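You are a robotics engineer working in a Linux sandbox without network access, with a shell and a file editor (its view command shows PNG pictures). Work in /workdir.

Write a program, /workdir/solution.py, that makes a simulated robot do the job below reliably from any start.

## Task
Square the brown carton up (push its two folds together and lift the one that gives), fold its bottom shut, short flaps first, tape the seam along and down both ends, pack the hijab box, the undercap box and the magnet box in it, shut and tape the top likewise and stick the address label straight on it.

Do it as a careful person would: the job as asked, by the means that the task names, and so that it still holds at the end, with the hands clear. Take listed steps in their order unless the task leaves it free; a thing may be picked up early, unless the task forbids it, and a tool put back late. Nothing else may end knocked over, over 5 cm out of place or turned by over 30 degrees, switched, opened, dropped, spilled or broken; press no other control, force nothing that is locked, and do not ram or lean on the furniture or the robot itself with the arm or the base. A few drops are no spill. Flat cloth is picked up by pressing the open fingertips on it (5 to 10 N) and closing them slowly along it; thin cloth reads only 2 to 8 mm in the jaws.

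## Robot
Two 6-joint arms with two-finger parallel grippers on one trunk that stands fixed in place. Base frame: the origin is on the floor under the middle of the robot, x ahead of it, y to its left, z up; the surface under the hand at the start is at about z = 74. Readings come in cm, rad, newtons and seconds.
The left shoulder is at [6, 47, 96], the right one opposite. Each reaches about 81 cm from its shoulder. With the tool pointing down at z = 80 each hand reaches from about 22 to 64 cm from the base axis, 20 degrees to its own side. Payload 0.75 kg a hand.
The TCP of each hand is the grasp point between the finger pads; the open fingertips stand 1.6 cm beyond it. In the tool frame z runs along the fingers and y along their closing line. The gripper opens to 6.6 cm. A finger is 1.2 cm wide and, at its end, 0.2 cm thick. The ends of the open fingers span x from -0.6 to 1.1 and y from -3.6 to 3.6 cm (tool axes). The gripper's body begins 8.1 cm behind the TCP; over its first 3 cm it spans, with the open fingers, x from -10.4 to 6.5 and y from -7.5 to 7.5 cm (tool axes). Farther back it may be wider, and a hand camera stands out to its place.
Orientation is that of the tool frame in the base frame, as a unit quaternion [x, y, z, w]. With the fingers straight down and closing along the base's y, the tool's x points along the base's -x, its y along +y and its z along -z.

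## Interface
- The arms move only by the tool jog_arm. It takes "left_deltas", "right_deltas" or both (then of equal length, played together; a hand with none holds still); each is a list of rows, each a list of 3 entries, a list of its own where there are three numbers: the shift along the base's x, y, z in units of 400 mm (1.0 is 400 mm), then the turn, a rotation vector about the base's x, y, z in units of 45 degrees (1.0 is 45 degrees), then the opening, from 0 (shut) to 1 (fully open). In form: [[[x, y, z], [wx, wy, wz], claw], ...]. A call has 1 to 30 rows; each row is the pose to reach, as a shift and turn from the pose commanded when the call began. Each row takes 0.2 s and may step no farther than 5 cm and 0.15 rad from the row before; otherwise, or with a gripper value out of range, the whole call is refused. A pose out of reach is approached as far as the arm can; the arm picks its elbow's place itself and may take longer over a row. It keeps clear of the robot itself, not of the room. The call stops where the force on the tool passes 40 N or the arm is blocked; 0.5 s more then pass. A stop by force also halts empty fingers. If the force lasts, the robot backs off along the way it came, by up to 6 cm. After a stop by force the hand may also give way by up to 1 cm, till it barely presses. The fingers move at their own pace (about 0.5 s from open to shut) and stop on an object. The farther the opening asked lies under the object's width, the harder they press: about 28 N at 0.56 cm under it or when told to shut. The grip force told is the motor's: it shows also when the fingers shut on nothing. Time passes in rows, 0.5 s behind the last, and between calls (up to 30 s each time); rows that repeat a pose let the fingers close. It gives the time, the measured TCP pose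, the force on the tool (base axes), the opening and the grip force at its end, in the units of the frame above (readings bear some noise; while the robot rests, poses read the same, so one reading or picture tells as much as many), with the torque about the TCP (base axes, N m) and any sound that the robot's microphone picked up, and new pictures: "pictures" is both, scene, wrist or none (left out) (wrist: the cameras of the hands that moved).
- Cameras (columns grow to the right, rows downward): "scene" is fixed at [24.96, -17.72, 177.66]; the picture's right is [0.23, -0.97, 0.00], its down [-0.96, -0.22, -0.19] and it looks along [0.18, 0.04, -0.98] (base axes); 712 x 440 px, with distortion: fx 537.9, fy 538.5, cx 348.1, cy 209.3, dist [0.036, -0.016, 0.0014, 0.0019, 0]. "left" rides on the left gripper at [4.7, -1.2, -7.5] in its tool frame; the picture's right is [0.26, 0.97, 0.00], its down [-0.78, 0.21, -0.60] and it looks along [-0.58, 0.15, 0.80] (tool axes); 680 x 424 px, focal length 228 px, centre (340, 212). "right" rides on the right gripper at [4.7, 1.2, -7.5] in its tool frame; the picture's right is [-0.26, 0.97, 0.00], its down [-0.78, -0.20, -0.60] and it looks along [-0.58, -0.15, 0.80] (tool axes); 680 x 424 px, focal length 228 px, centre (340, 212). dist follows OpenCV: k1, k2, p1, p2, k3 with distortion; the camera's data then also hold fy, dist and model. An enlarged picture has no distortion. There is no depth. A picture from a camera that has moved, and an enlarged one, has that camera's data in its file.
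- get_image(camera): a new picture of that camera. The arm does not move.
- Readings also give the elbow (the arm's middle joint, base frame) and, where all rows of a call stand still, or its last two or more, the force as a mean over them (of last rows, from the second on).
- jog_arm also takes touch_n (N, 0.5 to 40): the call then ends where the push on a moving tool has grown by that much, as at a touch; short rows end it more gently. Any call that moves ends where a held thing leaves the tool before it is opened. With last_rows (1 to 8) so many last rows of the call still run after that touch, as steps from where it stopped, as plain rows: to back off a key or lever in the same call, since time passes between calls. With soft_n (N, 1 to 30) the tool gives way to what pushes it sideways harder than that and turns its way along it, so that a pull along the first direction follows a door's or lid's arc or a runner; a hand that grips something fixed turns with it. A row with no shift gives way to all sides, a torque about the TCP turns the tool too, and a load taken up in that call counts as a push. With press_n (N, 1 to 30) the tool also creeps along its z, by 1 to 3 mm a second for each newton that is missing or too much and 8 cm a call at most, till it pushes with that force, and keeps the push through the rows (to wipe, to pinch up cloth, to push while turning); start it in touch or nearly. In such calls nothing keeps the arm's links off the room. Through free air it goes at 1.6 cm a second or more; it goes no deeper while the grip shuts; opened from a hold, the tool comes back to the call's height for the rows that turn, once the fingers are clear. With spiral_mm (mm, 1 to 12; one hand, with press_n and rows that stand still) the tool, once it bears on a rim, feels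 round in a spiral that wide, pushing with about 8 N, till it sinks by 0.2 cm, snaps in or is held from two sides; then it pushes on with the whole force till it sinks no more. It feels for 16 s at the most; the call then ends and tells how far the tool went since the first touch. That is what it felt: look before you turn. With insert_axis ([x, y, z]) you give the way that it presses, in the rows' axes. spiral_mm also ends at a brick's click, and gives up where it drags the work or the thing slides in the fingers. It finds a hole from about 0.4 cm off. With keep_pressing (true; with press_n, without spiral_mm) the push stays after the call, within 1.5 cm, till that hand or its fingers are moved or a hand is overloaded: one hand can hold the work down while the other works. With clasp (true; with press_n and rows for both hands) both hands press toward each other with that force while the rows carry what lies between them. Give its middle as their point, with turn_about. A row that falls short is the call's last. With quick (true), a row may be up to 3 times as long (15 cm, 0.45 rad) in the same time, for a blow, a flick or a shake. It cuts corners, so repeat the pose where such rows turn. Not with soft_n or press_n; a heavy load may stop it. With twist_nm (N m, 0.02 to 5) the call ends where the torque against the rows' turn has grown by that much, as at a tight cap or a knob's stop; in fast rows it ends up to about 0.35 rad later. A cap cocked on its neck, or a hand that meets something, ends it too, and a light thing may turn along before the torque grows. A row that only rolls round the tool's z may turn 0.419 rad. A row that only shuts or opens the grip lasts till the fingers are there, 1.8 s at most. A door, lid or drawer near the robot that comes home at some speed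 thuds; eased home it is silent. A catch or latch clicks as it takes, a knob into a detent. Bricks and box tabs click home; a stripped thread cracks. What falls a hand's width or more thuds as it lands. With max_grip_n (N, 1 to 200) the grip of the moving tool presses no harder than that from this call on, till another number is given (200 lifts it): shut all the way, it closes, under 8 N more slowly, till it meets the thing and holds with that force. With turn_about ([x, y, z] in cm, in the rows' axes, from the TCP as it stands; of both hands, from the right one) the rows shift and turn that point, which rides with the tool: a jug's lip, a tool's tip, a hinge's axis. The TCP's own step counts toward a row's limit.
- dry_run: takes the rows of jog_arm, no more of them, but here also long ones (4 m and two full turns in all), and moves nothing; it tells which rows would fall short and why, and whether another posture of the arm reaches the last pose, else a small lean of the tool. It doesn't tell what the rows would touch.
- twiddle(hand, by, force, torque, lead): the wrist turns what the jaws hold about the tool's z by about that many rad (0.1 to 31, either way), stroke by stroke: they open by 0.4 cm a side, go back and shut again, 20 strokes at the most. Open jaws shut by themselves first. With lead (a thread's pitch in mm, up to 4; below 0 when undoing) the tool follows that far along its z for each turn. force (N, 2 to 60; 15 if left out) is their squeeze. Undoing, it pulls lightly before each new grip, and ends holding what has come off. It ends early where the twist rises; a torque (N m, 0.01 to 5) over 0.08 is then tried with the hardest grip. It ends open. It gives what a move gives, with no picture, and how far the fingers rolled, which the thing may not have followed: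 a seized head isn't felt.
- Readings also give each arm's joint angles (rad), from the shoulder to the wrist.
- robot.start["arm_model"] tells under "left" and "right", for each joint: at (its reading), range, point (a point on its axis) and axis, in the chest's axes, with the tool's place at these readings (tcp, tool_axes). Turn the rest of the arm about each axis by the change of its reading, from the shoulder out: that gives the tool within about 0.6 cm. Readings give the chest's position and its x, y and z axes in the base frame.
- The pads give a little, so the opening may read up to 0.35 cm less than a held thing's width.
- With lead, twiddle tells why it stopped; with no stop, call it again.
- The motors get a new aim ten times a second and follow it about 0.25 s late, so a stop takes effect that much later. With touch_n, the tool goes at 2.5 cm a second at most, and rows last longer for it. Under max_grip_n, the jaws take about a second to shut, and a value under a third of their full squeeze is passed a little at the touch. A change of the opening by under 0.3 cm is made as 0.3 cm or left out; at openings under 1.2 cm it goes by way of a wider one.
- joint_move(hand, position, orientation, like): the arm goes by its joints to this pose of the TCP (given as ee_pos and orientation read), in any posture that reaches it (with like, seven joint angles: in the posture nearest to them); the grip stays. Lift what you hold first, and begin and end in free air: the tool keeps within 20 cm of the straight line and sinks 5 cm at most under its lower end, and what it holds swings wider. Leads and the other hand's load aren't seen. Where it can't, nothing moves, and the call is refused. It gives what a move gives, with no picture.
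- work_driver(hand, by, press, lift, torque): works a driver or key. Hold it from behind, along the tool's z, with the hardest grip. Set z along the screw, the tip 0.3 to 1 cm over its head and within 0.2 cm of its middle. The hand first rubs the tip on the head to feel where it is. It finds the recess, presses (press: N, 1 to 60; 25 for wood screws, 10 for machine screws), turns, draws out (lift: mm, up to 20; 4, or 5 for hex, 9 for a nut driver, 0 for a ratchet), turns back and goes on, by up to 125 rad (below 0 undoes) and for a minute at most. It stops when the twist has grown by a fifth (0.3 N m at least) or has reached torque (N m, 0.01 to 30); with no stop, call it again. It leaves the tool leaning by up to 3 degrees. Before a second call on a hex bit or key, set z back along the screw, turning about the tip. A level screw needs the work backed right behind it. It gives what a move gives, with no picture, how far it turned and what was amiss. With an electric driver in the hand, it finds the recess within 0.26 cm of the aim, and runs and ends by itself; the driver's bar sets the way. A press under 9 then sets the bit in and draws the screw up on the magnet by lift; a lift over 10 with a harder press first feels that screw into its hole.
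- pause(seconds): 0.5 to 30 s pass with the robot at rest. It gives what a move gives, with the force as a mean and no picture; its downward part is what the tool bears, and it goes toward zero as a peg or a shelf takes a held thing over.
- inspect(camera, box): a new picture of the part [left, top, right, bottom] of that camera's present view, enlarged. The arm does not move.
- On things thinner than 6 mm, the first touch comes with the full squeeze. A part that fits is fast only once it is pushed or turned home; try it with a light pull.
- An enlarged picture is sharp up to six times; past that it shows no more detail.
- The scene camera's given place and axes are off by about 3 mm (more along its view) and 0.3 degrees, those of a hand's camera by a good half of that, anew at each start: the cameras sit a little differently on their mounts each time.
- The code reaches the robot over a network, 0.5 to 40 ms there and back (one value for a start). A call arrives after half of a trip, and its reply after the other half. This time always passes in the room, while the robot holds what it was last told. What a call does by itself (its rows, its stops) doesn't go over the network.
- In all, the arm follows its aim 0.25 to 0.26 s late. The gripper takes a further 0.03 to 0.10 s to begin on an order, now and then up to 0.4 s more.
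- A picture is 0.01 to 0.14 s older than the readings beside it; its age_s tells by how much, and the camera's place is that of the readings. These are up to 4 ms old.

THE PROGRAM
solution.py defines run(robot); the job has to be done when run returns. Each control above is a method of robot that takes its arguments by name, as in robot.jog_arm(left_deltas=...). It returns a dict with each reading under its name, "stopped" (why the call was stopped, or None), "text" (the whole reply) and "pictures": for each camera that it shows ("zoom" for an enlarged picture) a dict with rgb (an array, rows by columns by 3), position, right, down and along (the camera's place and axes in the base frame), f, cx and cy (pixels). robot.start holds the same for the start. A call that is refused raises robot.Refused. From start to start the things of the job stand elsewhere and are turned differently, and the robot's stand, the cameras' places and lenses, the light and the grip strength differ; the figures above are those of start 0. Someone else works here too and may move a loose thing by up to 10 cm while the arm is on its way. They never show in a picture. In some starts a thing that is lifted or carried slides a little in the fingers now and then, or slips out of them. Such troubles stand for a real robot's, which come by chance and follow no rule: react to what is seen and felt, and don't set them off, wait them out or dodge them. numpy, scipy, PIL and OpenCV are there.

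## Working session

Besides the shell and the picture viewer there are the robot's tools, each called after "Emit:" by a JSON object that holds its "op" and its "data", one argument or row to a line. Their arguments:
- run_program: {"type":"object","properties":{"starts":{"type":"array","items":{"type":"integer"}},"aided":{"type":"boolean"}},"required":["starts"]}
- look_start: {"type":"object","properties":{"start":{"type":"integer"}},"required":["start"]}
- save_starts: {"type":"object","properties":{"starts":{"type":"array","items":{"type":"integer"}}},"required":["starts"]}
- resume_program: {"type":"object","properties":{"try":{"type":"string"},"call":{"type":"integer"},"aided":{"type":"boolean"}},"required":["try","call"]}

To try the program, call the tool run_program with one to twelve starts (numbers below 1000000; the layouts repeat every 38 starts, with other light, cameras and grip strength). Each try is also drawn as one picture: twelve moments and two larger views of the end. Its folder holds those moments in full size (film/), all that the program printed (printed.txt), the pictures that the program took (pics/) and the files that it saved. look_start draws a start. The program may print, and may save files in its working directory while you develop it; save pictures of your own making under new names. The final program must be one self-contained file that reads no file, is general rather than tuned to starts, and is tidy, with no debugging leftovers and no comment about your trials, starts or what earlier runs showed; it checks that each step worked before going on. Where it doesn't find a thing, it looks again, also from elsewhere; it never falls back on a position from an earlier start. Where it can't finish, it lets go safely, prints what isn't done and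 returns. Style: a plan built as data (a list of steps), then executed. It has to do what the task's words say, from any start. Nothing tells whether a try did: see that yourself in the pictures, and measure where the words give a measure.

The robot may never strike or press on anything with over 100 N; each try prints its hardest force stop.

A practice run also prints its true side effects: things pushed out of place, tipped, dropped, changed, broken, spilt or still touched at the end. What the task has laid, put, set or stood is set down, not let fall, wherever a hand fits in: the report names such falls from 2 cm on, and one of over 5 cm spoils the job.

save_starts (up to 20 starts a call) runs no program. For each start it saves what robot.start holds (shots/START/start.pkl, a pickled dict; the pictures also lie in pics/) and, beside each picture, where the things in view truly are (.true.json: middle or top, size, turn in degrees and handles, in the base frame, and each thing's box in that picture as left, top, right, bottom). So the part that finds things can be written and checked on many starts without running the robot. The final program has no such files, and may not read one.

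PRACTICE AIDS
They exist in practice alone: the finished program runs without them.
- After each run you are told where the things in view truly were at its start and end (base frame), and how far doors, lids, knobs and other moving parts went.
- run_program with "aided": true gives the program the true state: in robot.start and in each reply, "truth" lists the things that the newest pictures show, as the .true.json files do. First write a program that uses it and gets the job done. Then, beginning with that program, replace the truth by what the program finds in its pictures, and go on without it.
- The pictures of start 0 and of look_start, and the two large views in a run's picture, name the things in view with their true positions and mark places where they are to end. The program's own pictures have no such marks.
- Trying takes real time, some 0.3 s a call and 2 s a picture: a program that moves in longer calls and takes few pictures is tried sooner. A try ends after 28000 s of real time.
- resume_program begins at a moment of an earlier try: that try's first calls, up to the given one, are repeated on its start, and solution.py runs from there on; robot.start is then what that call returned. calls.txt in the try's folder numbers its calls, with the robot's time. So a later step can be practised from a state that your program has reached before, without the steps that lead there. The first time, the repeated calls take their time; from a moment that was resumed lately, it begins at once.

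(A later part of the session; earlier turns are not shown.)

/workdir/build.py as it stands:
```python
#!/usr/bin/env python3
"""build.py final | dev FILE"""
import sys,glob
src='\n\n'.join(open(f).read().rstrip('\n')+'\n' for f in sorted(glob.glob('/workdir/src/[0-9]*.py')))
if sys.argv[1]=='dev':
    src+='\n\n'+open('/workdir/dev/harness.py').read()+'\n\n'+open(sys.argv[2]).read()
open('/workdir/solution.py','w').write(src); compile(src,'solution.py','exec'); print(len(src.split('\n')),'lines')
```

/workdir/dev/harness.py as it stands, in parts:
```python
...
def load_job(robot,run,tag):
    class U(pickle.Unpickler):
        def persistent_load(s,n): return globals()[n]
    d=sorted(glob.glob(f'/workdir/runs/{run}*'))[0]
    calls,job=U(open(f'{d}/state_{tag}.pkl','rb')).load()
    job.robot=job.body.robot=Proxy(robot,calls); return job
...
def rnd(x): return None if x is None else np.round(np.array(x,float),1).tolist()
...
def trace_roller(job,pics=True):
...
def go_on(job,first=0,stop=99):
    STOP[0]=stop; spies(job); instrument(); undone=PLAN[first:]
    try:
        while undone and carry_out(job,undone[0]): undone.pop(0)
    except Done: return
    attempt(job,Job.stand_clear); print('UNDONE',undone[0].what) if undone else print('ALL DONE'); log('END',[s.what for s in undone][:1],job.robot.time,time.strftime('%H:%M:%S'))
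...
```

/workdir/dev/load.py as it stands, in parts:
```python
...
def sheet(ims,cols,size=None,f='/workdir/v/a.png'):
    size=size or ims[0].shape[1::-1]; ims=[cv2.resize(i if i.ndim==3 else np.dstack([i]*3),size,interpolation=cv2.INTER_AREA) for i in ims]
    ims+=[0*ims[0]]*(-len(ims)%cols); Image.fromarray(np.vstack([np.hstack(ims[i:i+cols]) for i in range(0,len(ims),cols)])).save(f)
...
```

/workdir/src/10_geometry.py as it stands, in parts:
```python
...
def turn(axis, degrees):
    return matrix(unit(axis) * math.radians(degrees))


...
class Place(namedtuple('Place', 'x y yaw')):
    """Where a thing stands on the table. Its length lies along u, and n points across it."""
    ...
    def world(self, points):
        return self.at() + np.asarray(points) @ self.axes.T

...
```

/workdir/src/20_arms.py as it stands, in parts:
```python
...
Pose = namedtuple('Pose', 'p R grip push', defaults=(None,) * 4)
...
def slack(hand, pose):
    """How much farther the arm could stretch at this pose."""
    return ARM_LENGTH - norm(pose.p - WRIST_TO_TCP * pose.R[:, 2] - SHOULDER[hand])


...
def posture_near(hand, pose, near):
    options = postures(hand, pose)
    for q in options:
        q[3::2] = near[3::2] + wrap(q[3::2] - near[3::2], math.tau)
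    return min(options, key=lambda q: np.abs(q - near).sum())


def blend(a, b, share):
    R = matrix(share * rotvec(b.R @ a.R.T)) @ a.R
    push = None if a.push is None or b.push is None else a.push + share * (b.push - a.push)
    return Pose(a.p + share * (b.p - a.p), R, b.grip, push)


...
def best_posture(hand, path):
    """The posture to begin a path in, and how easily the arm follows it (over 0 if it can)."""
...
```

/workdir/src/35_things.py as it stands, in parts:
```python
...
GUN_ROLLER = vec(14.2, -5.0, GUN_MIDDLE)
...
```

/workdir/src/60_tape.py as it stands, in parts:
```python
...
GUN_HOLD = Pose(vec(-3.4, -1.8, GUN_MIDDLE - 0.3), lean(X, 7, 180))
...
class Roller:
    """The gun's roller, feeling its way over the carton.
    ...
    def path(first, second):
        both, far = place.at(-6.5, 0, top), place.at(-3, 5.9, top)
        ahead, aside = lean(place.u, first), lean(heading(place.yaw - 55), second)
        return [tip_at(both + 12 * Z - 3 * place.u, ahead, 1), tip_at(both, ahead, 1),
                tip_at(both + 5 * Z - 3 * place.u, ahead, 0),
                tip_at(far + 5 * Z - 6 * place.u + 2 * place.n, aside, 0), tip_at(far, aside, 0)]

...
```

```bash
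cd /workdir; ./gl 122_start1 200 330 | cut -c1-90
```

```text
219 [15.5 0 1] -32 0 at [15.6 0 1] F [-0.1 1.7 0.2]   
221 [14.7 0 -5] -32 0 at [14.9 -0.1 -5.1] F [0.2 0.6 0.8]   
222 [12.5 0 -5] -32 3.5 at [13.6 -0.1 -5.7] F [4.5 -0.4 1.4] pry 2  
223 [12.5 0 -5] -32 4.5 at [13 0 -5.4] F [3.5 4.4 -2.1] pry 2  
224 [12.5 0 -3.2] -32 6.3 at [12.4 0.1 -3.5] F [3.7 3 -1.4] pry 4  rip
225 [12.5 0 -1.7] -32 6.8 at [12.3 0.2 -1.5] F [4.6 1.9 -0.2] pry 4  rip
226 [12.8 0 2.4] -25 0 at [12.2 0 2.6] F [-0.5 1.6 0.1] pry 2  
227 [9.8 0 2.4] 5 0 at [10 -0.1 2.1] F [0.3 1.1 0.1] pry 2  
228 [9.8 0 1.2] 8 5.5 at [11.6 -0.7 -0.3] F [1.6 0.7 1.4]   
229 [9.8 0 1.2] 8 5.5 at [11.6 -0.4 -0.3] F [3.3 -0.7 -1.3]   
230 [9.8 0 1.2] 8 5.5 at [11.8 0 -0.2] F [4 1.6 -1.5] pry 2  
231 [9.8 0 1.2] 8 5.6 at [11.7 0 -0.2] F [4.5 -0.5 0] pry 2  
232 [9.8 0 1.2] 8 5.6 at [11.7 -0.1 -0.2] F [4.8 -1.6 0.7] pry 2  rip
233 [6.5 0 1.2] 8 5.7 at [12.1 0.2 0.1] F [6.4 0.1 -1.6] pry 12  
234 [6.5 0 1.2] 8 4.5 at [11.8 0.3 0.7] F [6.6 -2.5 1.2] pry 12  
235 [6.5 0 1.2] 8 4.5 at [11.7 0.3 1.1] F [6.8 -4.5 3.7] pry 12  
236 [6.5 0 1.2] 8 4.5 at [11.7 0.1 0.9] F [6.5 -2 3.3] pry 12  
237 [6.5 0 1.2] 8 4.5 at [11.6 0.1 1.1] F [6.7 -2.9 3.3] pry 12  
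238 [3 0 1.2] 8 4.5 at [12.6 0 1.2] F [8.8 3.2 -1.8] pry 24  
239 [3 0 1.2] 8 4.5 at [12.6 0 1.2] F [9.1 1.3 -1.3] pry 24  
240 [3 0 1.2] 8 4.5 at [12.6 0 1.2] F [9 1.3 -1.3] pry 24  
241 [3 0 1.2] 8 4.5 at [12.6 0 1.2] F [9.1 1.4 -1.4] pry 24  
242 [3 0 1.2] 8 4.5 at [12.6 0 1.2] F [9.2 -0.3 -0.5] pry 24  
247 [0.5 0 1.2] 19 4.5 at [1.8 0 0.2] F [4.3 3.5 -2.1] pry 2  
248 [0.5 0 1.2] 19 5 at [1.8 0.1 0.5] F [4.4 2.4 0.1] pry 2  
249 [0.5 0 1.2] 19 5.4 at [1.9 0.1 0.6] F [4.7 1.7 1.9] pry 2  
250 [0.5 0 1.2] 19 5.8 at [2 -0.1 0.6] F [5.5 0.1 2.8] pry 2  snap
251 [-1.8 0 1.2] 30 5.8 at [1.4 0.2 0.9] F [6.7 2.2 1.8] pry 6  
252 [-1.8 0 1.2] 30 5.7 at [1.4 0.2 1.2] F [7.1 1.1 3.1] pry 6  
253 [-1.8 0 1.2] 30 6.4 at [1.3 0 1.2] F [6.9 0.8 4.6] pry 6  
254 [-1.8 0 1.2] 30 7.2 at [1.7 -0.2 1.3] F [6.6 -0.4 5.3] pry 10  
255 [-1.8 0 1.2] 30 6.8 at [1.6 -0.2 1.2] F [6.3 -0.2 4.3] pry 10  
256 [-4 0 1.2] 40 6 at [1 0.3 1.7] F [8.5 3.4 1.5] pry 12  
257 [-4 0 1.2] 40 5.6 at [0.4 -0.1 2.4] F [6.4 1.2 2.7] pry 16  
258 [-4 0 1.2] 40 4.5 at [-0.2 -0.1 2] F [5.3 1.7 1.8] pry 14  
259 [-4 0 1.2] 40 4.5 at [-0.5 -0.1 1.9] F [4.4 1.8 1.8] pry 14  
260 [-4 0 1.2] 40 4.5 at [-0.7 -0.2 1.8] F [3.7 2 1.6] pry 14  
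261 [-6.2 0 1.2] 48 4.5 at [-3.4 0 2.7] F [4.1 -0.7 4.2] pry 12  
262 [-6.2 0 1.2] 48 4.5 at [-3.4 -0.1 2.2] F [3.9 -0.2 3.3] pry 12  
263 [-6.2 0 1.2] 48 4.5 at [-3.3 -0.1 1.7] F [3.5 1.4 2] pry 12  
264 [-6.2 0 1.2] 48 4.5 at [-3.2 -0.1 1.3] F [3.2 2.7 0.8] pry 12  
265 [-6.2 0 1.2] 48 4.5 at [-3.2 -0.1 1.2] F [3 2.8 0.7] pry 12  
266 [-8.3 0 1.2] 52 4.5 at [-3.6 0.6 1.5] F [7.3 4.3 -2.1] pry 10  
267 [-8.3 0 1.2] 52 4.5 at [-3.5 0.3 1.2] F [7.4 3.9 -1.8] pry 10  
268 [-8.3 0 1.2] 52 4.5 at [-3.5 0.1 1.3] F [7.4 3.6 -1.3] pry 10  
269 [-8.3 0 1.2] 52 4.5 at [-3.5 0 1.3] F [7.2 3.7 -1.3] pry 10  
270 [-8.3 0 1.2] 52 4.5 at [-3.5 -0.1 1.2] F [7.1 3.7 -1.3] pry 10  
271 [-10 0 1.2] 52 4.5 at [-6 0.1 1.6] F [5.8 3.4 -0.7] pry 10  
272 [-10 0 1.2] 52 4.5 at [-5.9 0 1.3] F [5.8 3.4 -0.9] pry 10  
273 [-10 0 1.2] 52 4.5 at [-5.9 0 1.2] F [5.7 3.4 -1] pry 10  
274 [-10 0 1.2] 52 4.5 at [-5.9 0 1.3] F [5.8 3.2 -0.9] pry 10  
275 [-10 0 1.2] 52 4.5 at [-5.9 0 1.2] F [5.7 3.2 -0.8] pry 10  
276 [-13.3 0 1.6] 52 0 at [-12.8 0.2 2.3] F [-1.1 0.8 2]   
277 [-13.1 0 -1.7] 56 0 at [-12.1 1 -0.4] F [0.1 1.7 2.4] pry 2  
278 [-13.1 0 -1.7] 56 0 at [-12 0.6 -0.7] F [1.5 1.2 3.2] pry 2  
279 [-13.1 0 -1.7] 56 0 at [-12.5 0.3 -1] F [2.1 1 3.8] pry 2  
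280 [-13.1 0 -1.7] 56 0 at [-12.7 0.1 -1.3] F [2.6 0.4 4.3] pry 2  
281 [-12.5 0 -1.7] 56 3.8 at [-11.4 -0.8 -1.4] F [-2.8 -3.9 6.8] pry 2  
282 [-12.5 0 -1.7] 56 5 at [-11.7 -0.7 -1.4] F [-4.3 -5.9 8] pry 2  
283 [-12.5 0 -3.2] 54 4.6 at [-12.1 -0.5 -1.8] F [-3.8 -10.1 11.7] pry 2  
284 [-12.5 0 -3.2] 54 5.1 at [-12.4 -0.3 -2] F [-4.5 -10.4 12] pry 2  
285 [-12.5 0 -3.2] 54 5.3 at [-12.5 -0.2 -2] F [-4.7 -10.7 12] pry 2  
286 [-12.5 0 -3.2] 54 5.4 at [-12.6 0.1 -2] F [-4.9 -10 11.6] pry 2  
287 [-12.5 0 -3.2] 54 5.4 at [-12.5 0.1 -2] F [-4.9 -9.6 11.3] pry 2  
288 [-12.5 0 -4.2] 46 5.4 at [-14.6 -0.4 -3.9] F [-4.6 -14.8 16.1] pry 10  
289 [-12.5 0 -4.2] 46 5.4 at [-14.8 0 -4.5] F [-5.2 -11.7 14] pry 12  
290 [-12.5 0 -4.2] 46 4.6 at [-14.4 0.3 -4.7] F [-4.1 -10.5 12.9] pry 12  
291 [-12.5 0 -4.2] 46 3.8 at [-14.2 0.3 -4.6] F [-3.1 -8.9 11.2] pry 12  
292 [-12.5 0 -4.2] 46 3.4 at [-13.8 0.4 -4.7] F [-2.8 -6.4 9.6] pry 12  
293 [-12.5 0 -4.8] 39 3.4 at [-13.5 0.2 -4.2] F [-1.8 -10 12.7] pry 12  
294 [-12.5 0 -5.4] 33 3.4 at [-14.8 0.1 -5] F [-1.7 -11.9 15.1] pry 16  
295 [-12.5 0 -5.4] 33 3.4 at [-15.7 0.3 -6.3] F [-2.1 -9.3 13.5] pry 20  
296 [-12.5 0 -5.4] 33 3.4 at [-15.4 0.2 -6.3] F [-2.2 -7.1 11.3] pry 20  
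297 [-12.5 0 -5.4] 33 3.4 at [-15.2 0.3 -6.3] F [-1.8 -5.7 9.3] pry 20  
298 [-12.5 0 -5.4] 33 3.4 at [-14.8 0.3 -6.3] F [-1.8 -3.4 7.4] pry 20  
299 [-12.5 0 -6] 28 3.4 at [-14.6 0.1 -6] F [-1.5 -4.8 9] pry 20  
300 [-12.5 0 -6] 28 3.4 at [-14.3 0.3 -6.1] F [-0.9 -3.5 7.4] pry 20  
301 [-12.5 0 -6] 28 3.4 at [-13.8 0.3 -6.3] F [-0.3 -2.5 6.2] pry 20  
302 [-12.5 0 -6] 28 3.4 at [-13.4 0.3 -6.4] F [0.1 -1.1 4.8] pry 20  
303 [-15 0 -6] 28 0 at [-17.5 -0.1 -7.1] F [2.7 -0.3 3.7] pry 22  
```

```bash
cd /workdir; for s in 2 3 4; do ./gl 122_start$s 0 2000 | grep -E "\[12.5 0 -5\]|\[9.8 0 1.2\]|\[6.5 0 1.2\]" | cut -c1-75; ./lg 122_start$s | grep -E "sight score|   tape |snap"| tr '\n' ';' | sed 's/  */ /g'; echo; done; cat > dev/r5.py <<E
def run(robot):
    job=load_job(robot,'122_start1','s6'); trace_roller(job,True)
    p=Roller.press
    def press(s,tilt,point):
        if point[0]<7: raise Done
        p(s,tilt,point)
    Roller.press=press
    go_on(job,6,7)
E
python build.py dev dev/r5.py
```

```text
240 [12.5 0 -5] -32 3.5 at [13.9 0.1 -5.5] F [4.7 0.4 0.4] pry 1  
241 [12.5 0 -5] -32 4.3 at [13.2 0 -5.5] F [3.1 5.7 -3.9] pry 1  
242 [12.5 0 -5] -32 6.6 at [12.4 -0.2 -5.3] F [4.1 2.8 -2.1] pry 3  
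248 [9.8 0 1.2] 8 5.5 at [10.1 -0.1 1.4] F [0.1 -0.3 6.4]   rip
249 [6.5 0 1.2] 8 6.3 at [7.5 0.1 1.2] F [1.2 -0.6 6.9]   rip
495 [12.5 0 -5] -32 3.5 at [13.8 -0.2 -5.6] F [5.4 -4.1 2.7] pry 1  rip
496 [12.5 0 -5] -32 3.5 at [12.8 0 -5.1] F [3.7 0.7 -0.6]   
501 [9.8 0 1.2] 8 5.5 at [10.2 0 1.2] F [0.2 -0.1 5.7]   rip
502 [6.5 0 1.2] 8 6.3 at [7.6 0.3 1.2] F [1.5 -1 7.3]   rip
 sight score 0.74 [1.1 -0.1 0] -1.9; !! call 268 heard: snap; go 268 [-12.5 0 -4.8] 39 5.4 at [-12.4 0.2 -4.6] lead [0 -0.6 0.3] pt [0.4 0.1 0.4] F [-4.9 -0.4 3.1] pry 6 heard: snap; tape [###################### ######################]; tape [########## ##########]; tape [########## ##########]; sight score 0.73 [1 -0.1 0] -1.2; !! call 497 heard: snap rip; go 497 [12.5 0 -3.2] -32 4.8 at [12.6 -0.1 -3.7] lead [0 0.3 0.6] pt [-0.2 -0 0.3] F [3.9 1.8 -1.6] pry 1 heard: snap rip; !! call 521 heard: snap; go 521 [-12.5 0 -4.8] 39 5.5 at [-12.6 0.1 -5.1] lead [0 -0.3 0.4] pt [-0.2 -0.1 0.3] F [-4.4 -0.4 2.2] pry 6 heard: snap; tape [###################### ######################]; tape [########## ##########]; tape [########## ##########];
272 [12.5 0 -5] -32 3.5 at [12.1 -0.1 -5.1] F [2.9 -0.1 0.9]   
273 [12.5 0 -5] -32 4.5 at [12.6 0 -5.3] F [4.3 0.7 0.6] pry 1  
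279 [9.8 0 1.2] 8 5.5 at [9.9 0.3 2.4] F [0.6 -0.4 7.5]   rip
280 [9.8 0 1.2] 8 6.8 at [9.7 -0.4 1.7] F [0.7 -0.5 6.6]   
281 [6.5 0 1.2] 8 8.7 at [7 -0.1 1.2] F [1.5 -0.8 6.1]   rip
 sight score 0.79 [0.5 3 0] -6.8; !! call 294 heard: snap rip; go 294 [-10 0 1.2] 52 5 at [-12.6 -0.4 -1.2] lead [-1.9 1 0] pt [-0.5 -0.4 5.1] F [-0.9 -0.1 2.8] pry 0 heard: snap rip; !! call 301 heard: rip snap; go 301 [-12.5 0 -4.2] 46 5.1 at [-12.6 0.1 -4.4] lead [0 -0.8 -0.4] pt [-1.2 0 4.9] F [-4.7 -0.4 2.5] pry 6 heard: rip snap; tape [#......############### #......###############]; tape [#.#####.############## ####..################]; tape [########## ##########]; tape [########## ##########];
208 [12.5 0 -5] -32 3.5 at [13.4 -0.2 -5.4] F [5.2 -0.6 1.6]   
213 [9.8 0 1.2] 8 5.5 at [10.4 0 1.7] F [0.3 0.6 7]   
214 [6.5 0 1.2] 8 6.8 at [7.3 -0.2 1.1] F [1 0.2 5.7]   rip
457 [12.5 0 -5] -32 3.5 at [13.7 -0.2 -5.6] F [4.8 -0.3 1.1] pry 1  rip
458 [12.5 0 -5] -32 4.1 at [13 0 -5.2] F [3.8 1.8 -1] pry 1  
464 [9.8 0 1.2] 8 5.5 at [10.3 0.2 1.7] F [0.3 0.2 6.9]   rip
465 [6.5 0 1.2] 8 6.7 at [7.1 -0.3 1.2] F [0.8 0.1 5.5]   rip
 sight score 0.74 [1 -0.1 0] 0.8; !! call 232 heard: snap; go 232 [-12.5 0 -4.8] 39 4.1 at [-12.6 0.1 -4.9] lead [0 -0.7 -0.5] pt [-0.3 0.1 0.1] F [-4.6 0.3 2.7] pry 3 heard: snap; tape [###################### ######################]; tape [########## ##########]; tape [########## ##########]; sight score 0.75 [1.1 0.1 0] -0.8; !! call 459 heard: snap rip; go 459 [12.5 0 -3.2] -32 5.6 at [12.4 0 -3.7] lead [0 0.2 0.5] pt [-0.6 0 2.5] F [3.8 3.3 -2.2] pry 2 heard: snap rip; !! call 483 heard: snap; go 483 [-12.5 0 -4.8] 39 4 at [-12.5 0 -4.9] lead [0 -0.5 -0.1] pt [-0.8 -0 2.4] F [-4.8 -0 2.8] pry 3 heard: snap; tape [###################### ######################]; tape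 [..######## ##########]; tape [########## ##########];
2828 lines
```

Emit:
{"op": "resume_program", "data": {
  "try": "122_start1",
  "call": 193,
  "aided": true
}}

```text
start 1: the program ran to its end; ended at 446 s after 52 calls; force stops 0; side effects: swap carton back bottom is still touched; swap carton front bottom is still touched; swap gun is still touched; picture: runs/123_start1/film.png
truly, at the start (base frame, cm): brown carton middle [47.6, -5.5, 74.2], turned -75.0 degrees; hijab box middle [52.5, 12.8, 75.9], turned -165.0 degrees; brown carton inside top [43.3, -6.6, 81.8], turned -75.0 degrees; undercap box middle [57.2, 25.8, 75.7], turned -105.0 degrees; magnet box middle [37.5, 27.2, 75.3], turned -15.0 degrees; address label middle [69.2, 20.1, 81.5], turned -93.0 degrees; rung bracket middle [43.3, 40.5, 76.1], turned -90.0 degrees; rung bracket middle [49.1, 40.5, 76.1], turned -86.0 degrees; rung bracket middle [37.5, 40.5, 76.1], turned -94.0 degrees; rung bracket middle [54.9, 40.5, 76.1], turned -94.0 degrees; rung middle [51.5, 45.7, 75.9], turned 0.0 degrees; rung bracket middle [60.7, 40.5, 76.1], turned -90.0 degrees; brown carton left bottom flap middle [38.5, -4.3, 74.8], turned to 0.0 degrees (shut 90.0, open 0.0); brown carton front bottom flap middle [39.1, -7.8, 74.2], turned to 0.0 degrees (shut 90.0, open 0.0); rung middle [51.5, 50.5, 75.9], turned 0.0 degrees; brown carton back bottom flap middle [43.0, -22.3, 75.1], turned to 0.0 degrees (shut 90.0, open 0.0)
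truly, at the end (base frame, cm): brown carton middle [31.8, -10.1, 86.6], turned -52.0 degrees; hijab box middle [49.5, 34.4, 75.9], turned -162.0 degrees; brown carton inside top [37.9, -5.4, 91.1], turned -52.0 degrees; undercap box middle [56.8, 28.7, 75.7], turned -163.0 degrees; magnet box middle [37.5, 27.2, 75.3], turned -15.0 degrees; address label middle [69.2, 20.1, 81.5], turned -93.0 degrees; brown carton left bottom flap middle [33.4, 0.5, 91.2], turned to 91.8 degrees (shut 90.0, open 0.0); red tape gun middle [46.9, -14.7, 104.5], turned -56.0 degrees; brown carton left wall middle [31.0, 3.5, 86.6], turned to 90.4 degrees (shut 90.0, open 0.0); brown carton back bottom flap middle [40.9, -2.9, 91.7], turned to 90.4 degrees (shut 90.0, open 0.0); brown carton front bottom flap middle [34.8, -7.8, 91.7], turned to 90.4 degrees (shut 90.0, open 0.0); brown carton back wall middle [43.9, -0.6, 86.6], turned to 89.6 degrees (shut 90.0, open 0.0); brown carton right bottom flap middle [42.3, -11.2, 91.2], turned to 91.6 degrees (shut 90.0, open 0.0); brown carton left top flap middle [31.0, 3.5, 78.1], turned to -0.0 degrees (shut 90.0, open 0.0); brown carton back top flap middle [43.9, -0.7, 77.8], turned to 1.2 degrees (shut 90.0, open 0.0); brown carton front top flap middle [31.8, -10.1, 77.8], turned to 0.0 degrees (shut 90.0, open 0.0)
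truly, parts that move: brown carton left bottom flap turns from 90 (shut) to 0 (open) degrees: 0 at the start, 0 to 151.5 on the way, 91.8 at the end; brown carton front bottom flap turns from 90 (shut) to 0 (open) degrees: 0 at the start, -1.5 to 90.4 on the way, 90.4 at the end; brown carton back bottom flap turns from 90 (shut) to 0 (open) degrees: 0 at the start, -1.5 to 90.4 on the way, 90.4 at the end; brown carton left wall turns from 90 (shut) to 0 (open) degrees: 2 at the start, 2 to 135 on the way, 90.4 at the end; brown carton left top flap turns from 90 (shut) to 0 (open) degrees: 0 at the start, 0 to 0 on the way, -0 at the end; brown carton front top flap turns from 90 (shut) to 0 (open) degrees: 0 at the start, -1.7 to 1.5 on the way, 0 at the end; brown carton back wall turns from 90 (shut) to 0 (open) degrees: 178 at the start, 45 to 178 on the way, 89.6 at the end; brown carton back top flap turns from 90 (shut) to 0 (open) degrees: 0 at the start, 0 to 6.2 on the way, 1.2 at the end
```

```bash
cd /workdir; ./lg 123 | grep -E "sight|gun hold"; ./gl 123 0 2000
```

```text
   gun hold True [0.2 0 0.1] -6.1 2.16
   gun hold True [-0.4 0 1.1] 3.9 2.16
   sight score 0.76 [0.1 -0.7 0] 2.9
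   sight [0.1 -0.1 -0.7]
220 [15.5 0 1] -32 0 at [15.6 0 1] F [0 1.8 0.3]  TRUE ([14.8 -0.3 0.7] -32 -1) 
223 [14.7 0 -5] -32 0 at [14.9 -0.1 -5] F [0.3 -0.7 1.4]  TRUE ([14.1 0.3 -5.2] -31 -1) 
225 [12.5 0 -5] -32 3.5 at [13.7 0 -5.6] F [4.6 -0.6 1.8] pry 2 TRUE ([12.5 0.4 -5.5] -31 -1) 
227 [12.5 0 -5] -32 4.3 at [13 0 -5.5] F [3.6 2.9 -1.2] pry 2 TRUE ([12.6 0.6 -5.4] -30 -1) 
229 [12.5 0 -3.2] -32 6.1 at [12.4 0.2 -3.5] F [3.6 4.3 -1.7] pry 4 TRUE ([12.6 1 -3.6] -28 0) rip
231 [12.5 0 -1.7] -32 6.8 at [12.3 0.2 -1.7] F [4.6 4.6 -1.2] pry 4 TRUE ([12.5 0.9 -2] -28 0) 
233 [12.8 0 2.4] -25 0 at [12.4 0 2.5] F [-0.3 1.8 0.1] pry 2 TRUE ([13 0.8 1.5] -24 0) rip
235 [9.8 0 2.4] 5 0 at [10 0 2.2] F [0 1.8 2] pry 2 TRUE ([11.4 1.2 2] 9 1) 
237 [9.8 0 1.2] 8 5.5 at [12.2 -0.8 -0.3] F [1.3 1 2.7] pry 2 TRUE ([12.5 0.4 -0.4] 13 -1) 
239 [9.8 0 1.2] 8 5.4 at [12.1 -0.3 -0.2] F [3.3 0.2 -2.3] pry 2 TRUE ([12.5 0.8 -0.9] 16 -2) 
241 [9.8 0 1.2] 8 5.3 at [11.8 0 -0.1] F [4.2 1.1 -3.1] pry 2 TRUE ([12.6 1.2 -1.4] 17 -1) 
243 [9.8 0 1.2] 8 5.2 at [11.8 0 0] F [4.6 -2.2 -1] pry 2 TRUE ([12.6 1.1 -1.9] 18 -2) 
245 [9.8 0 1.2] 8 5.1 at [11.8 0 0] F [4.9 -2.5 -0.5] pry 2 TRUE ([12.5 1.3 -2.4] 18 -1) rip
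```

```bash
cd /workdir; ./lg 122_start3 | grep -E "gun hold|sight"; ./gl 122_start3 268 305; python - <<E
import sys; sys.path.insert(0,'dev')
from load import *
import os
d='runs/122_start3'
calls=[int(l.split()[0]) for l in open(d+'/calls.txt') if l.split()[-1] in('get_image','inspect')]
pics=[f for f in sorted(glob.glob(d+'/pics/*.png'),key=lambda f:int(os.path.basename(f).split('_')[0])) if not os.path.basename(f).startswith('000')]
fs=[p for c,p in zip(calls,pics) if 262<c<345]; print(fs)
fs=fs[-8:]
sheet([np.array(Image.open(f).convert('RGB')) for f in fs],4,(450,280))
E
```

```text
   gun hold False [0 0 0] 0 0
   gun hold True [0.2 0 0.1] -6.4 2.18
   gun hold True [-0.2 0 0.3] -13.5 2.18
   sight score 0.79 [0.5 3 0] -6.8
   sight [-0.9 -0.4 2.9]
   gun hold True [0.1 -0 -0] -23.5 2.18
269 [15.5 0 1] -32 0 at [15.3 0 1.1] F [0.2 1.9 0.7]   
271 [14.7 0 -5] -32 0 at [14.9 0 -4.9] F [0.2 0 1.4]   
272 [12.5 0 -5] -32 3.5 at [12.1 -0.1 -5.1] F [2.9 -0.1 0.9]   
273 [12.5 0 -5] -32 4.5 at [12.6 0 -5.3] F [4.3 0.7 0.6] pry 1  
274 [12.5 0 -3.2] -32 4.8 at [12.4 -0.1 -3.5] F [3.7 2.2 -1.1] pry 1  rip
275 [12.5 0 -1.7] -32 5.3 at [12.6 0 -1.9] F [4.4 2.3 -0.8] pry 2  
276 [12.8 0 2.4] -25 0 at [12.6 -0.2 2.4] F [-0.2 0.2 0.7]   
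277 [9.8 0 2.4] 5 0 at [10.6 -0.2 2.4] F [0 -0.1 4.1]   
278 [9.8 0 2.4] 5 0 at [10.2 0.1 2.4] F [0.2 1.7 2.6]   
279 [9.8 0 1.2] 8 5.5 at [9.9 0.3 2.4] F [0.6 -0.4 7.5]   rip
280 [9.8 0 1.2] 8 6.8 at [9.7 -0.4 1.7] F [0.7 -0.5 6.6]   
281 [6.5 0 1.2] 8 8.7 at [7 -0.1 1.2] F [1.5 -0.8 6.1]   rip
282 [3 0 1.2] 8 8.9 at [3.3 -0.2 1.2] F [2.2 -3 6.1]   rip
287 [0.5 0 1.2] 19 9.2 at [2.4 -0.8 1.1] F [1.1 -4.4 10] pry 9  rip
288 [0.5 0 1.2] 19 5.5 at [1.9 0.1 1.2] F [1.7 -2.3 5] pry 9  
289 [0.5 0 1.2] 19 4.9 at [1.6 0 1.2] F [1.3 -2.8 5.2] pry 9  
290 [-1.8 0 1.2] 30 4.5 at [-1.1 -0.2 1.4] F [0.2 -0.3 3.8] pry 9  rip
291 [-4 0 1.2] 40 4.5 at [-4 -0.2 1.3] F [0.2 -0.6 3.6] pry 8  
292 [-6.2 0 1.2] 48 4.5 at [-6.7 -0.1 1.3] F [0.1 -0.3 3.3] pry 8  
293 [-8.3 0 1.2] 52 4.7 at [-8.8 0 1.1] F [0.2 -0.3 3.3] pry 7  
294 [-10 0 1.2] 52 5 at [-12.6 -0.4 -1.2] F [-0.9 -0.1 2.8]   snap rip
295 [-13.3 0 1.6] 52 0 at [-13 0.3 2.6] F [-1.2 0.8 1.5]   
296 [-13.1 0 -1.7] 56 0 at [-12.7 0.7 -0.5] F [-1 1.3 1.6]   
297 [-13.1 0 -1.7] 56 0 at [-13.1 0.3 -1.4] F [-1.1 1.6 1.5]   
298 [-12.5 0 -1.7] 56 3.8 at [-11.7 0.2 -2.2] F [-3.3 0.7 1.4] pry 1  rip
299 [-12.5 0 -1.7] 56 4.4 at [-12.3 0 -2.3] F [-4.3 0.4 1.7] pry 3  
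300 [-12.5 0 -3.2] 54 4.6 at [-12.5 -0.2 -3.5] F [-4.2 -0.7 2.2] pry 4  
301 [-12.5 0 -4.2] 46 5.1 at [-12.6 0.1 -4.4] F [-4.7 -0.4 2.5] pry 6  rip snap
302 [-15 0 -4.2] 46 0 at [-15.9 -0.2 -4.6] F [-1.1 0.9 2.1] pry 6  
['runs/122_start3/pics/302_right.png', 'runs/122_start3/pics/304_zoom.png', 'runs/122_start3/pics/346_right.png', 'runs/122_start3/pics/362_zoom.png', 'runs/122_start3/pics/363_zoom.png', 'runs/122_start3/pics/366_right.png', 'runs/122_start3/pics/369_left.png', 'runs/122_start3/pics/370_right.png', 'runs/122_start3/pics/373_scene.png', 'runs/122_start3/pics/375_scene.png', 'runs/122_start3/pics/376_scene.png', 'runs/122_start3/pics/377_scene.png', 'runs/122_start3/pics/378_zoom.png']
```

View /workdir/v/a.png

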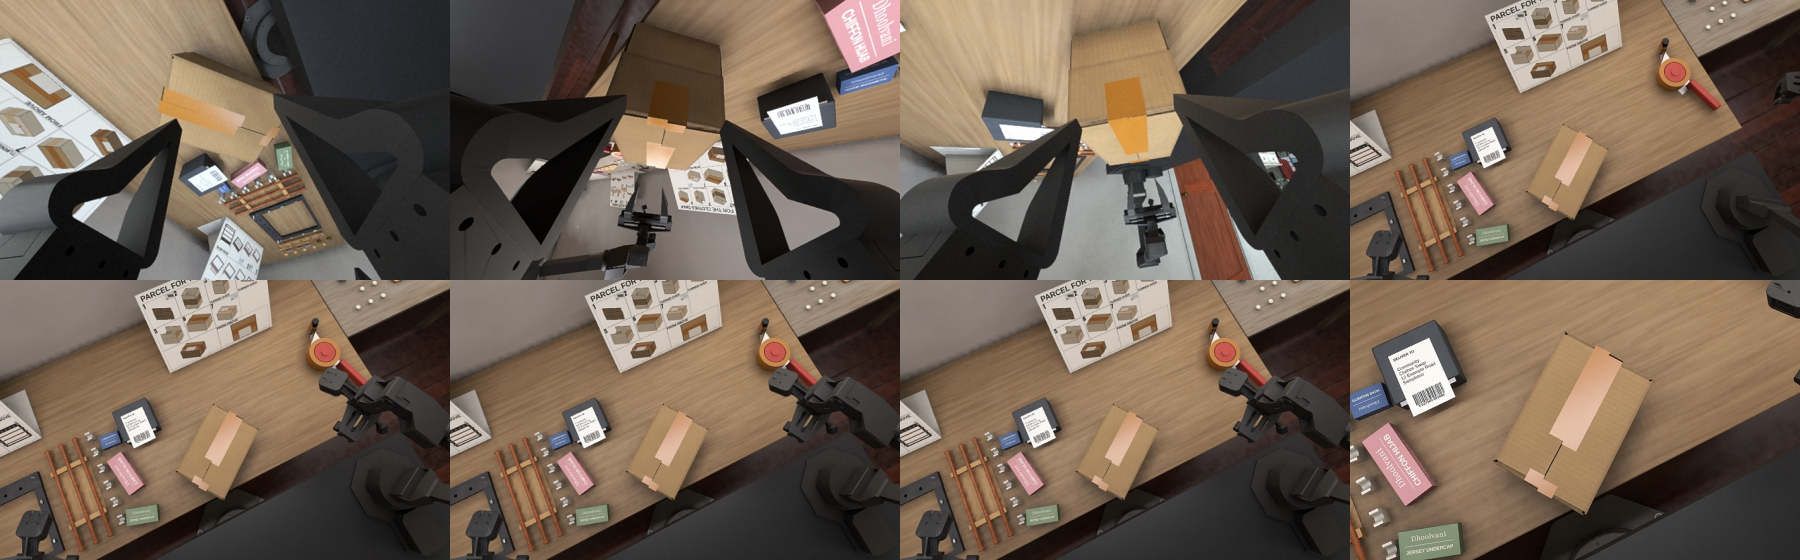

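```bash
cd /workdir/dev; cat > t58.py <<'E'
from load import *
point=(GUN_ROLLER-GUN_HOLD.p)@GUN_HOLD.R
def pose(place,top,tilt,p):
    R=turn(place.n,-tilt)@np.column_stack([-Z,place.u,-place.n])@GUN_HOLD.R
    return Pose(place.world(np.array(p,float)+top*Z)-R@point,R,0)
out=12.5
for place,top in ((Place(37,-6,-52),17.85),(Place(42,-6,-52),17.85),(Place(36,-8,-52),17.85),(Place(37,-4,-47),10.65),(Place(42,-4,-49),10.65),(Place(36,-8,-51),10.65)):
    path=[pose(place,top,t,(a,0,u)) for t,a,u in((-32,out+4,8),(-32,out,-5),(3,8.3,1.2),(3,3,1.2),(3,-3,1.2),(3,-9.5,1.2),(30,-12,2.4),(56,-out,1.2),(32,-out,-5))]
    q,e=best_posture('right',path); print(rnd(place) if 0 else tuple(place),top,round(e,2))
    r=[]
    for a,b in zip(path,path[1:]):
        for s in np.linspace(0,1,9)[1:]: q=posture_near('right',blend(a,b,s),q)
        r.append(f'{q[3]:.1f},{q[4]:.2f},{q[5]:.1f}|{slack("right",b):.0f}')
    print('  ','  '.join(r))
E
python t58.py; cat ../runs/122_start2/log.txt | grep "^   go" | sed -n 1,2p
```

```text
(37, -6, -52) 17.85 0.17
   -0.7,-0.82,1.0|27  0.3,-0.35,-0.3|26  0.7,-0.42,-0.7|25  1.0,-0.53,-0.9|23  1.2,-0.65,-1.1|20  1.5,-0.89,-1.8|13  1.4,-1.04,-2.2|9  1.3,-0.94,-1.6|14
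(42, -6, -52) 17.85 0.13
   -0.7,-0.78,1.1|23  -0.0,-0.31,-0.0|22  0.5,-0.34,-0.5|22  0.9,-0.43,-0.8|21  1.1,-0.54,-1.0|19  1.4,-0.78,-1.8|12  1.4,-0.95,-2.2|9  1.2,-0.85,-1.6|14
(36, -8, -52) 17.85 0.17
   -0.7,-0.86,1.0|29  0.2,-0.35,-0.2|28  0.7,-0.42,-0.6|27  1.0,-0.54,-0.9|25  1.2,-0.67,-1.1|22  1.4,-0.91,-1.7|15  1.4,-1.07,-2.1|11  1.3,-0.97,-1.5|16
(37, -4, -47) 10.65 0.39
   -0.6,-0.96,0.9|25  0.0,-0.57,-0.1|27  0.3,-0.58,-0.3|26  0.6,-0.63,-0.5|25  0.9,-0.69,-0.7|22  1.2,-0.86,-1.5|16  1.3,-1.02,-2.0|11  1.1,-0.95,-1.3|16
(42, -4, -49) 10.65 0.35
   -0.7,-0.90,1.0|21  -0.1,-0.53,0.0|23  0.2,-0.53,-0.2|23  0.5,-0.57,-0.5|22  0.8,-0.62,-0.7|20  1.2,-0.79,-1.5|14  1.3,-0.95,-2.0|10  1.1,-0.88,-1.3|14
(36, -8, -51) 10.65 0.43
   -0.6,-1.04,0.9|29  0.1,-0.61,-0.1|31  0.4,-0.63,-0.3|30  0.7,-0.69,-0.6|28  0.9,-0.77,-0.7|25  1.3,-0.94,-1.5|18  1.3,-1.09,-1.9|12  1.2,-1.02,-1.3|18
   go 237 [15.5, 0.0, 1.0] -32 0.0 at [15.7, 0.2, 1.0] lead [0.0, 0.0, 0.0] pt [-0.3, 0.0, 0.4] F [-0.0, 2.6, 0.1] pry 0  
   go 239 [14.7, 0.0, -5.0] -32 0.0 at [14.8, -0.2, -5.2] lead [-0.2, -0.1, -0.0] pt [-0.9, -1.0, 0.2] F [0.1, 1.1, 0.5] pry 0  
```

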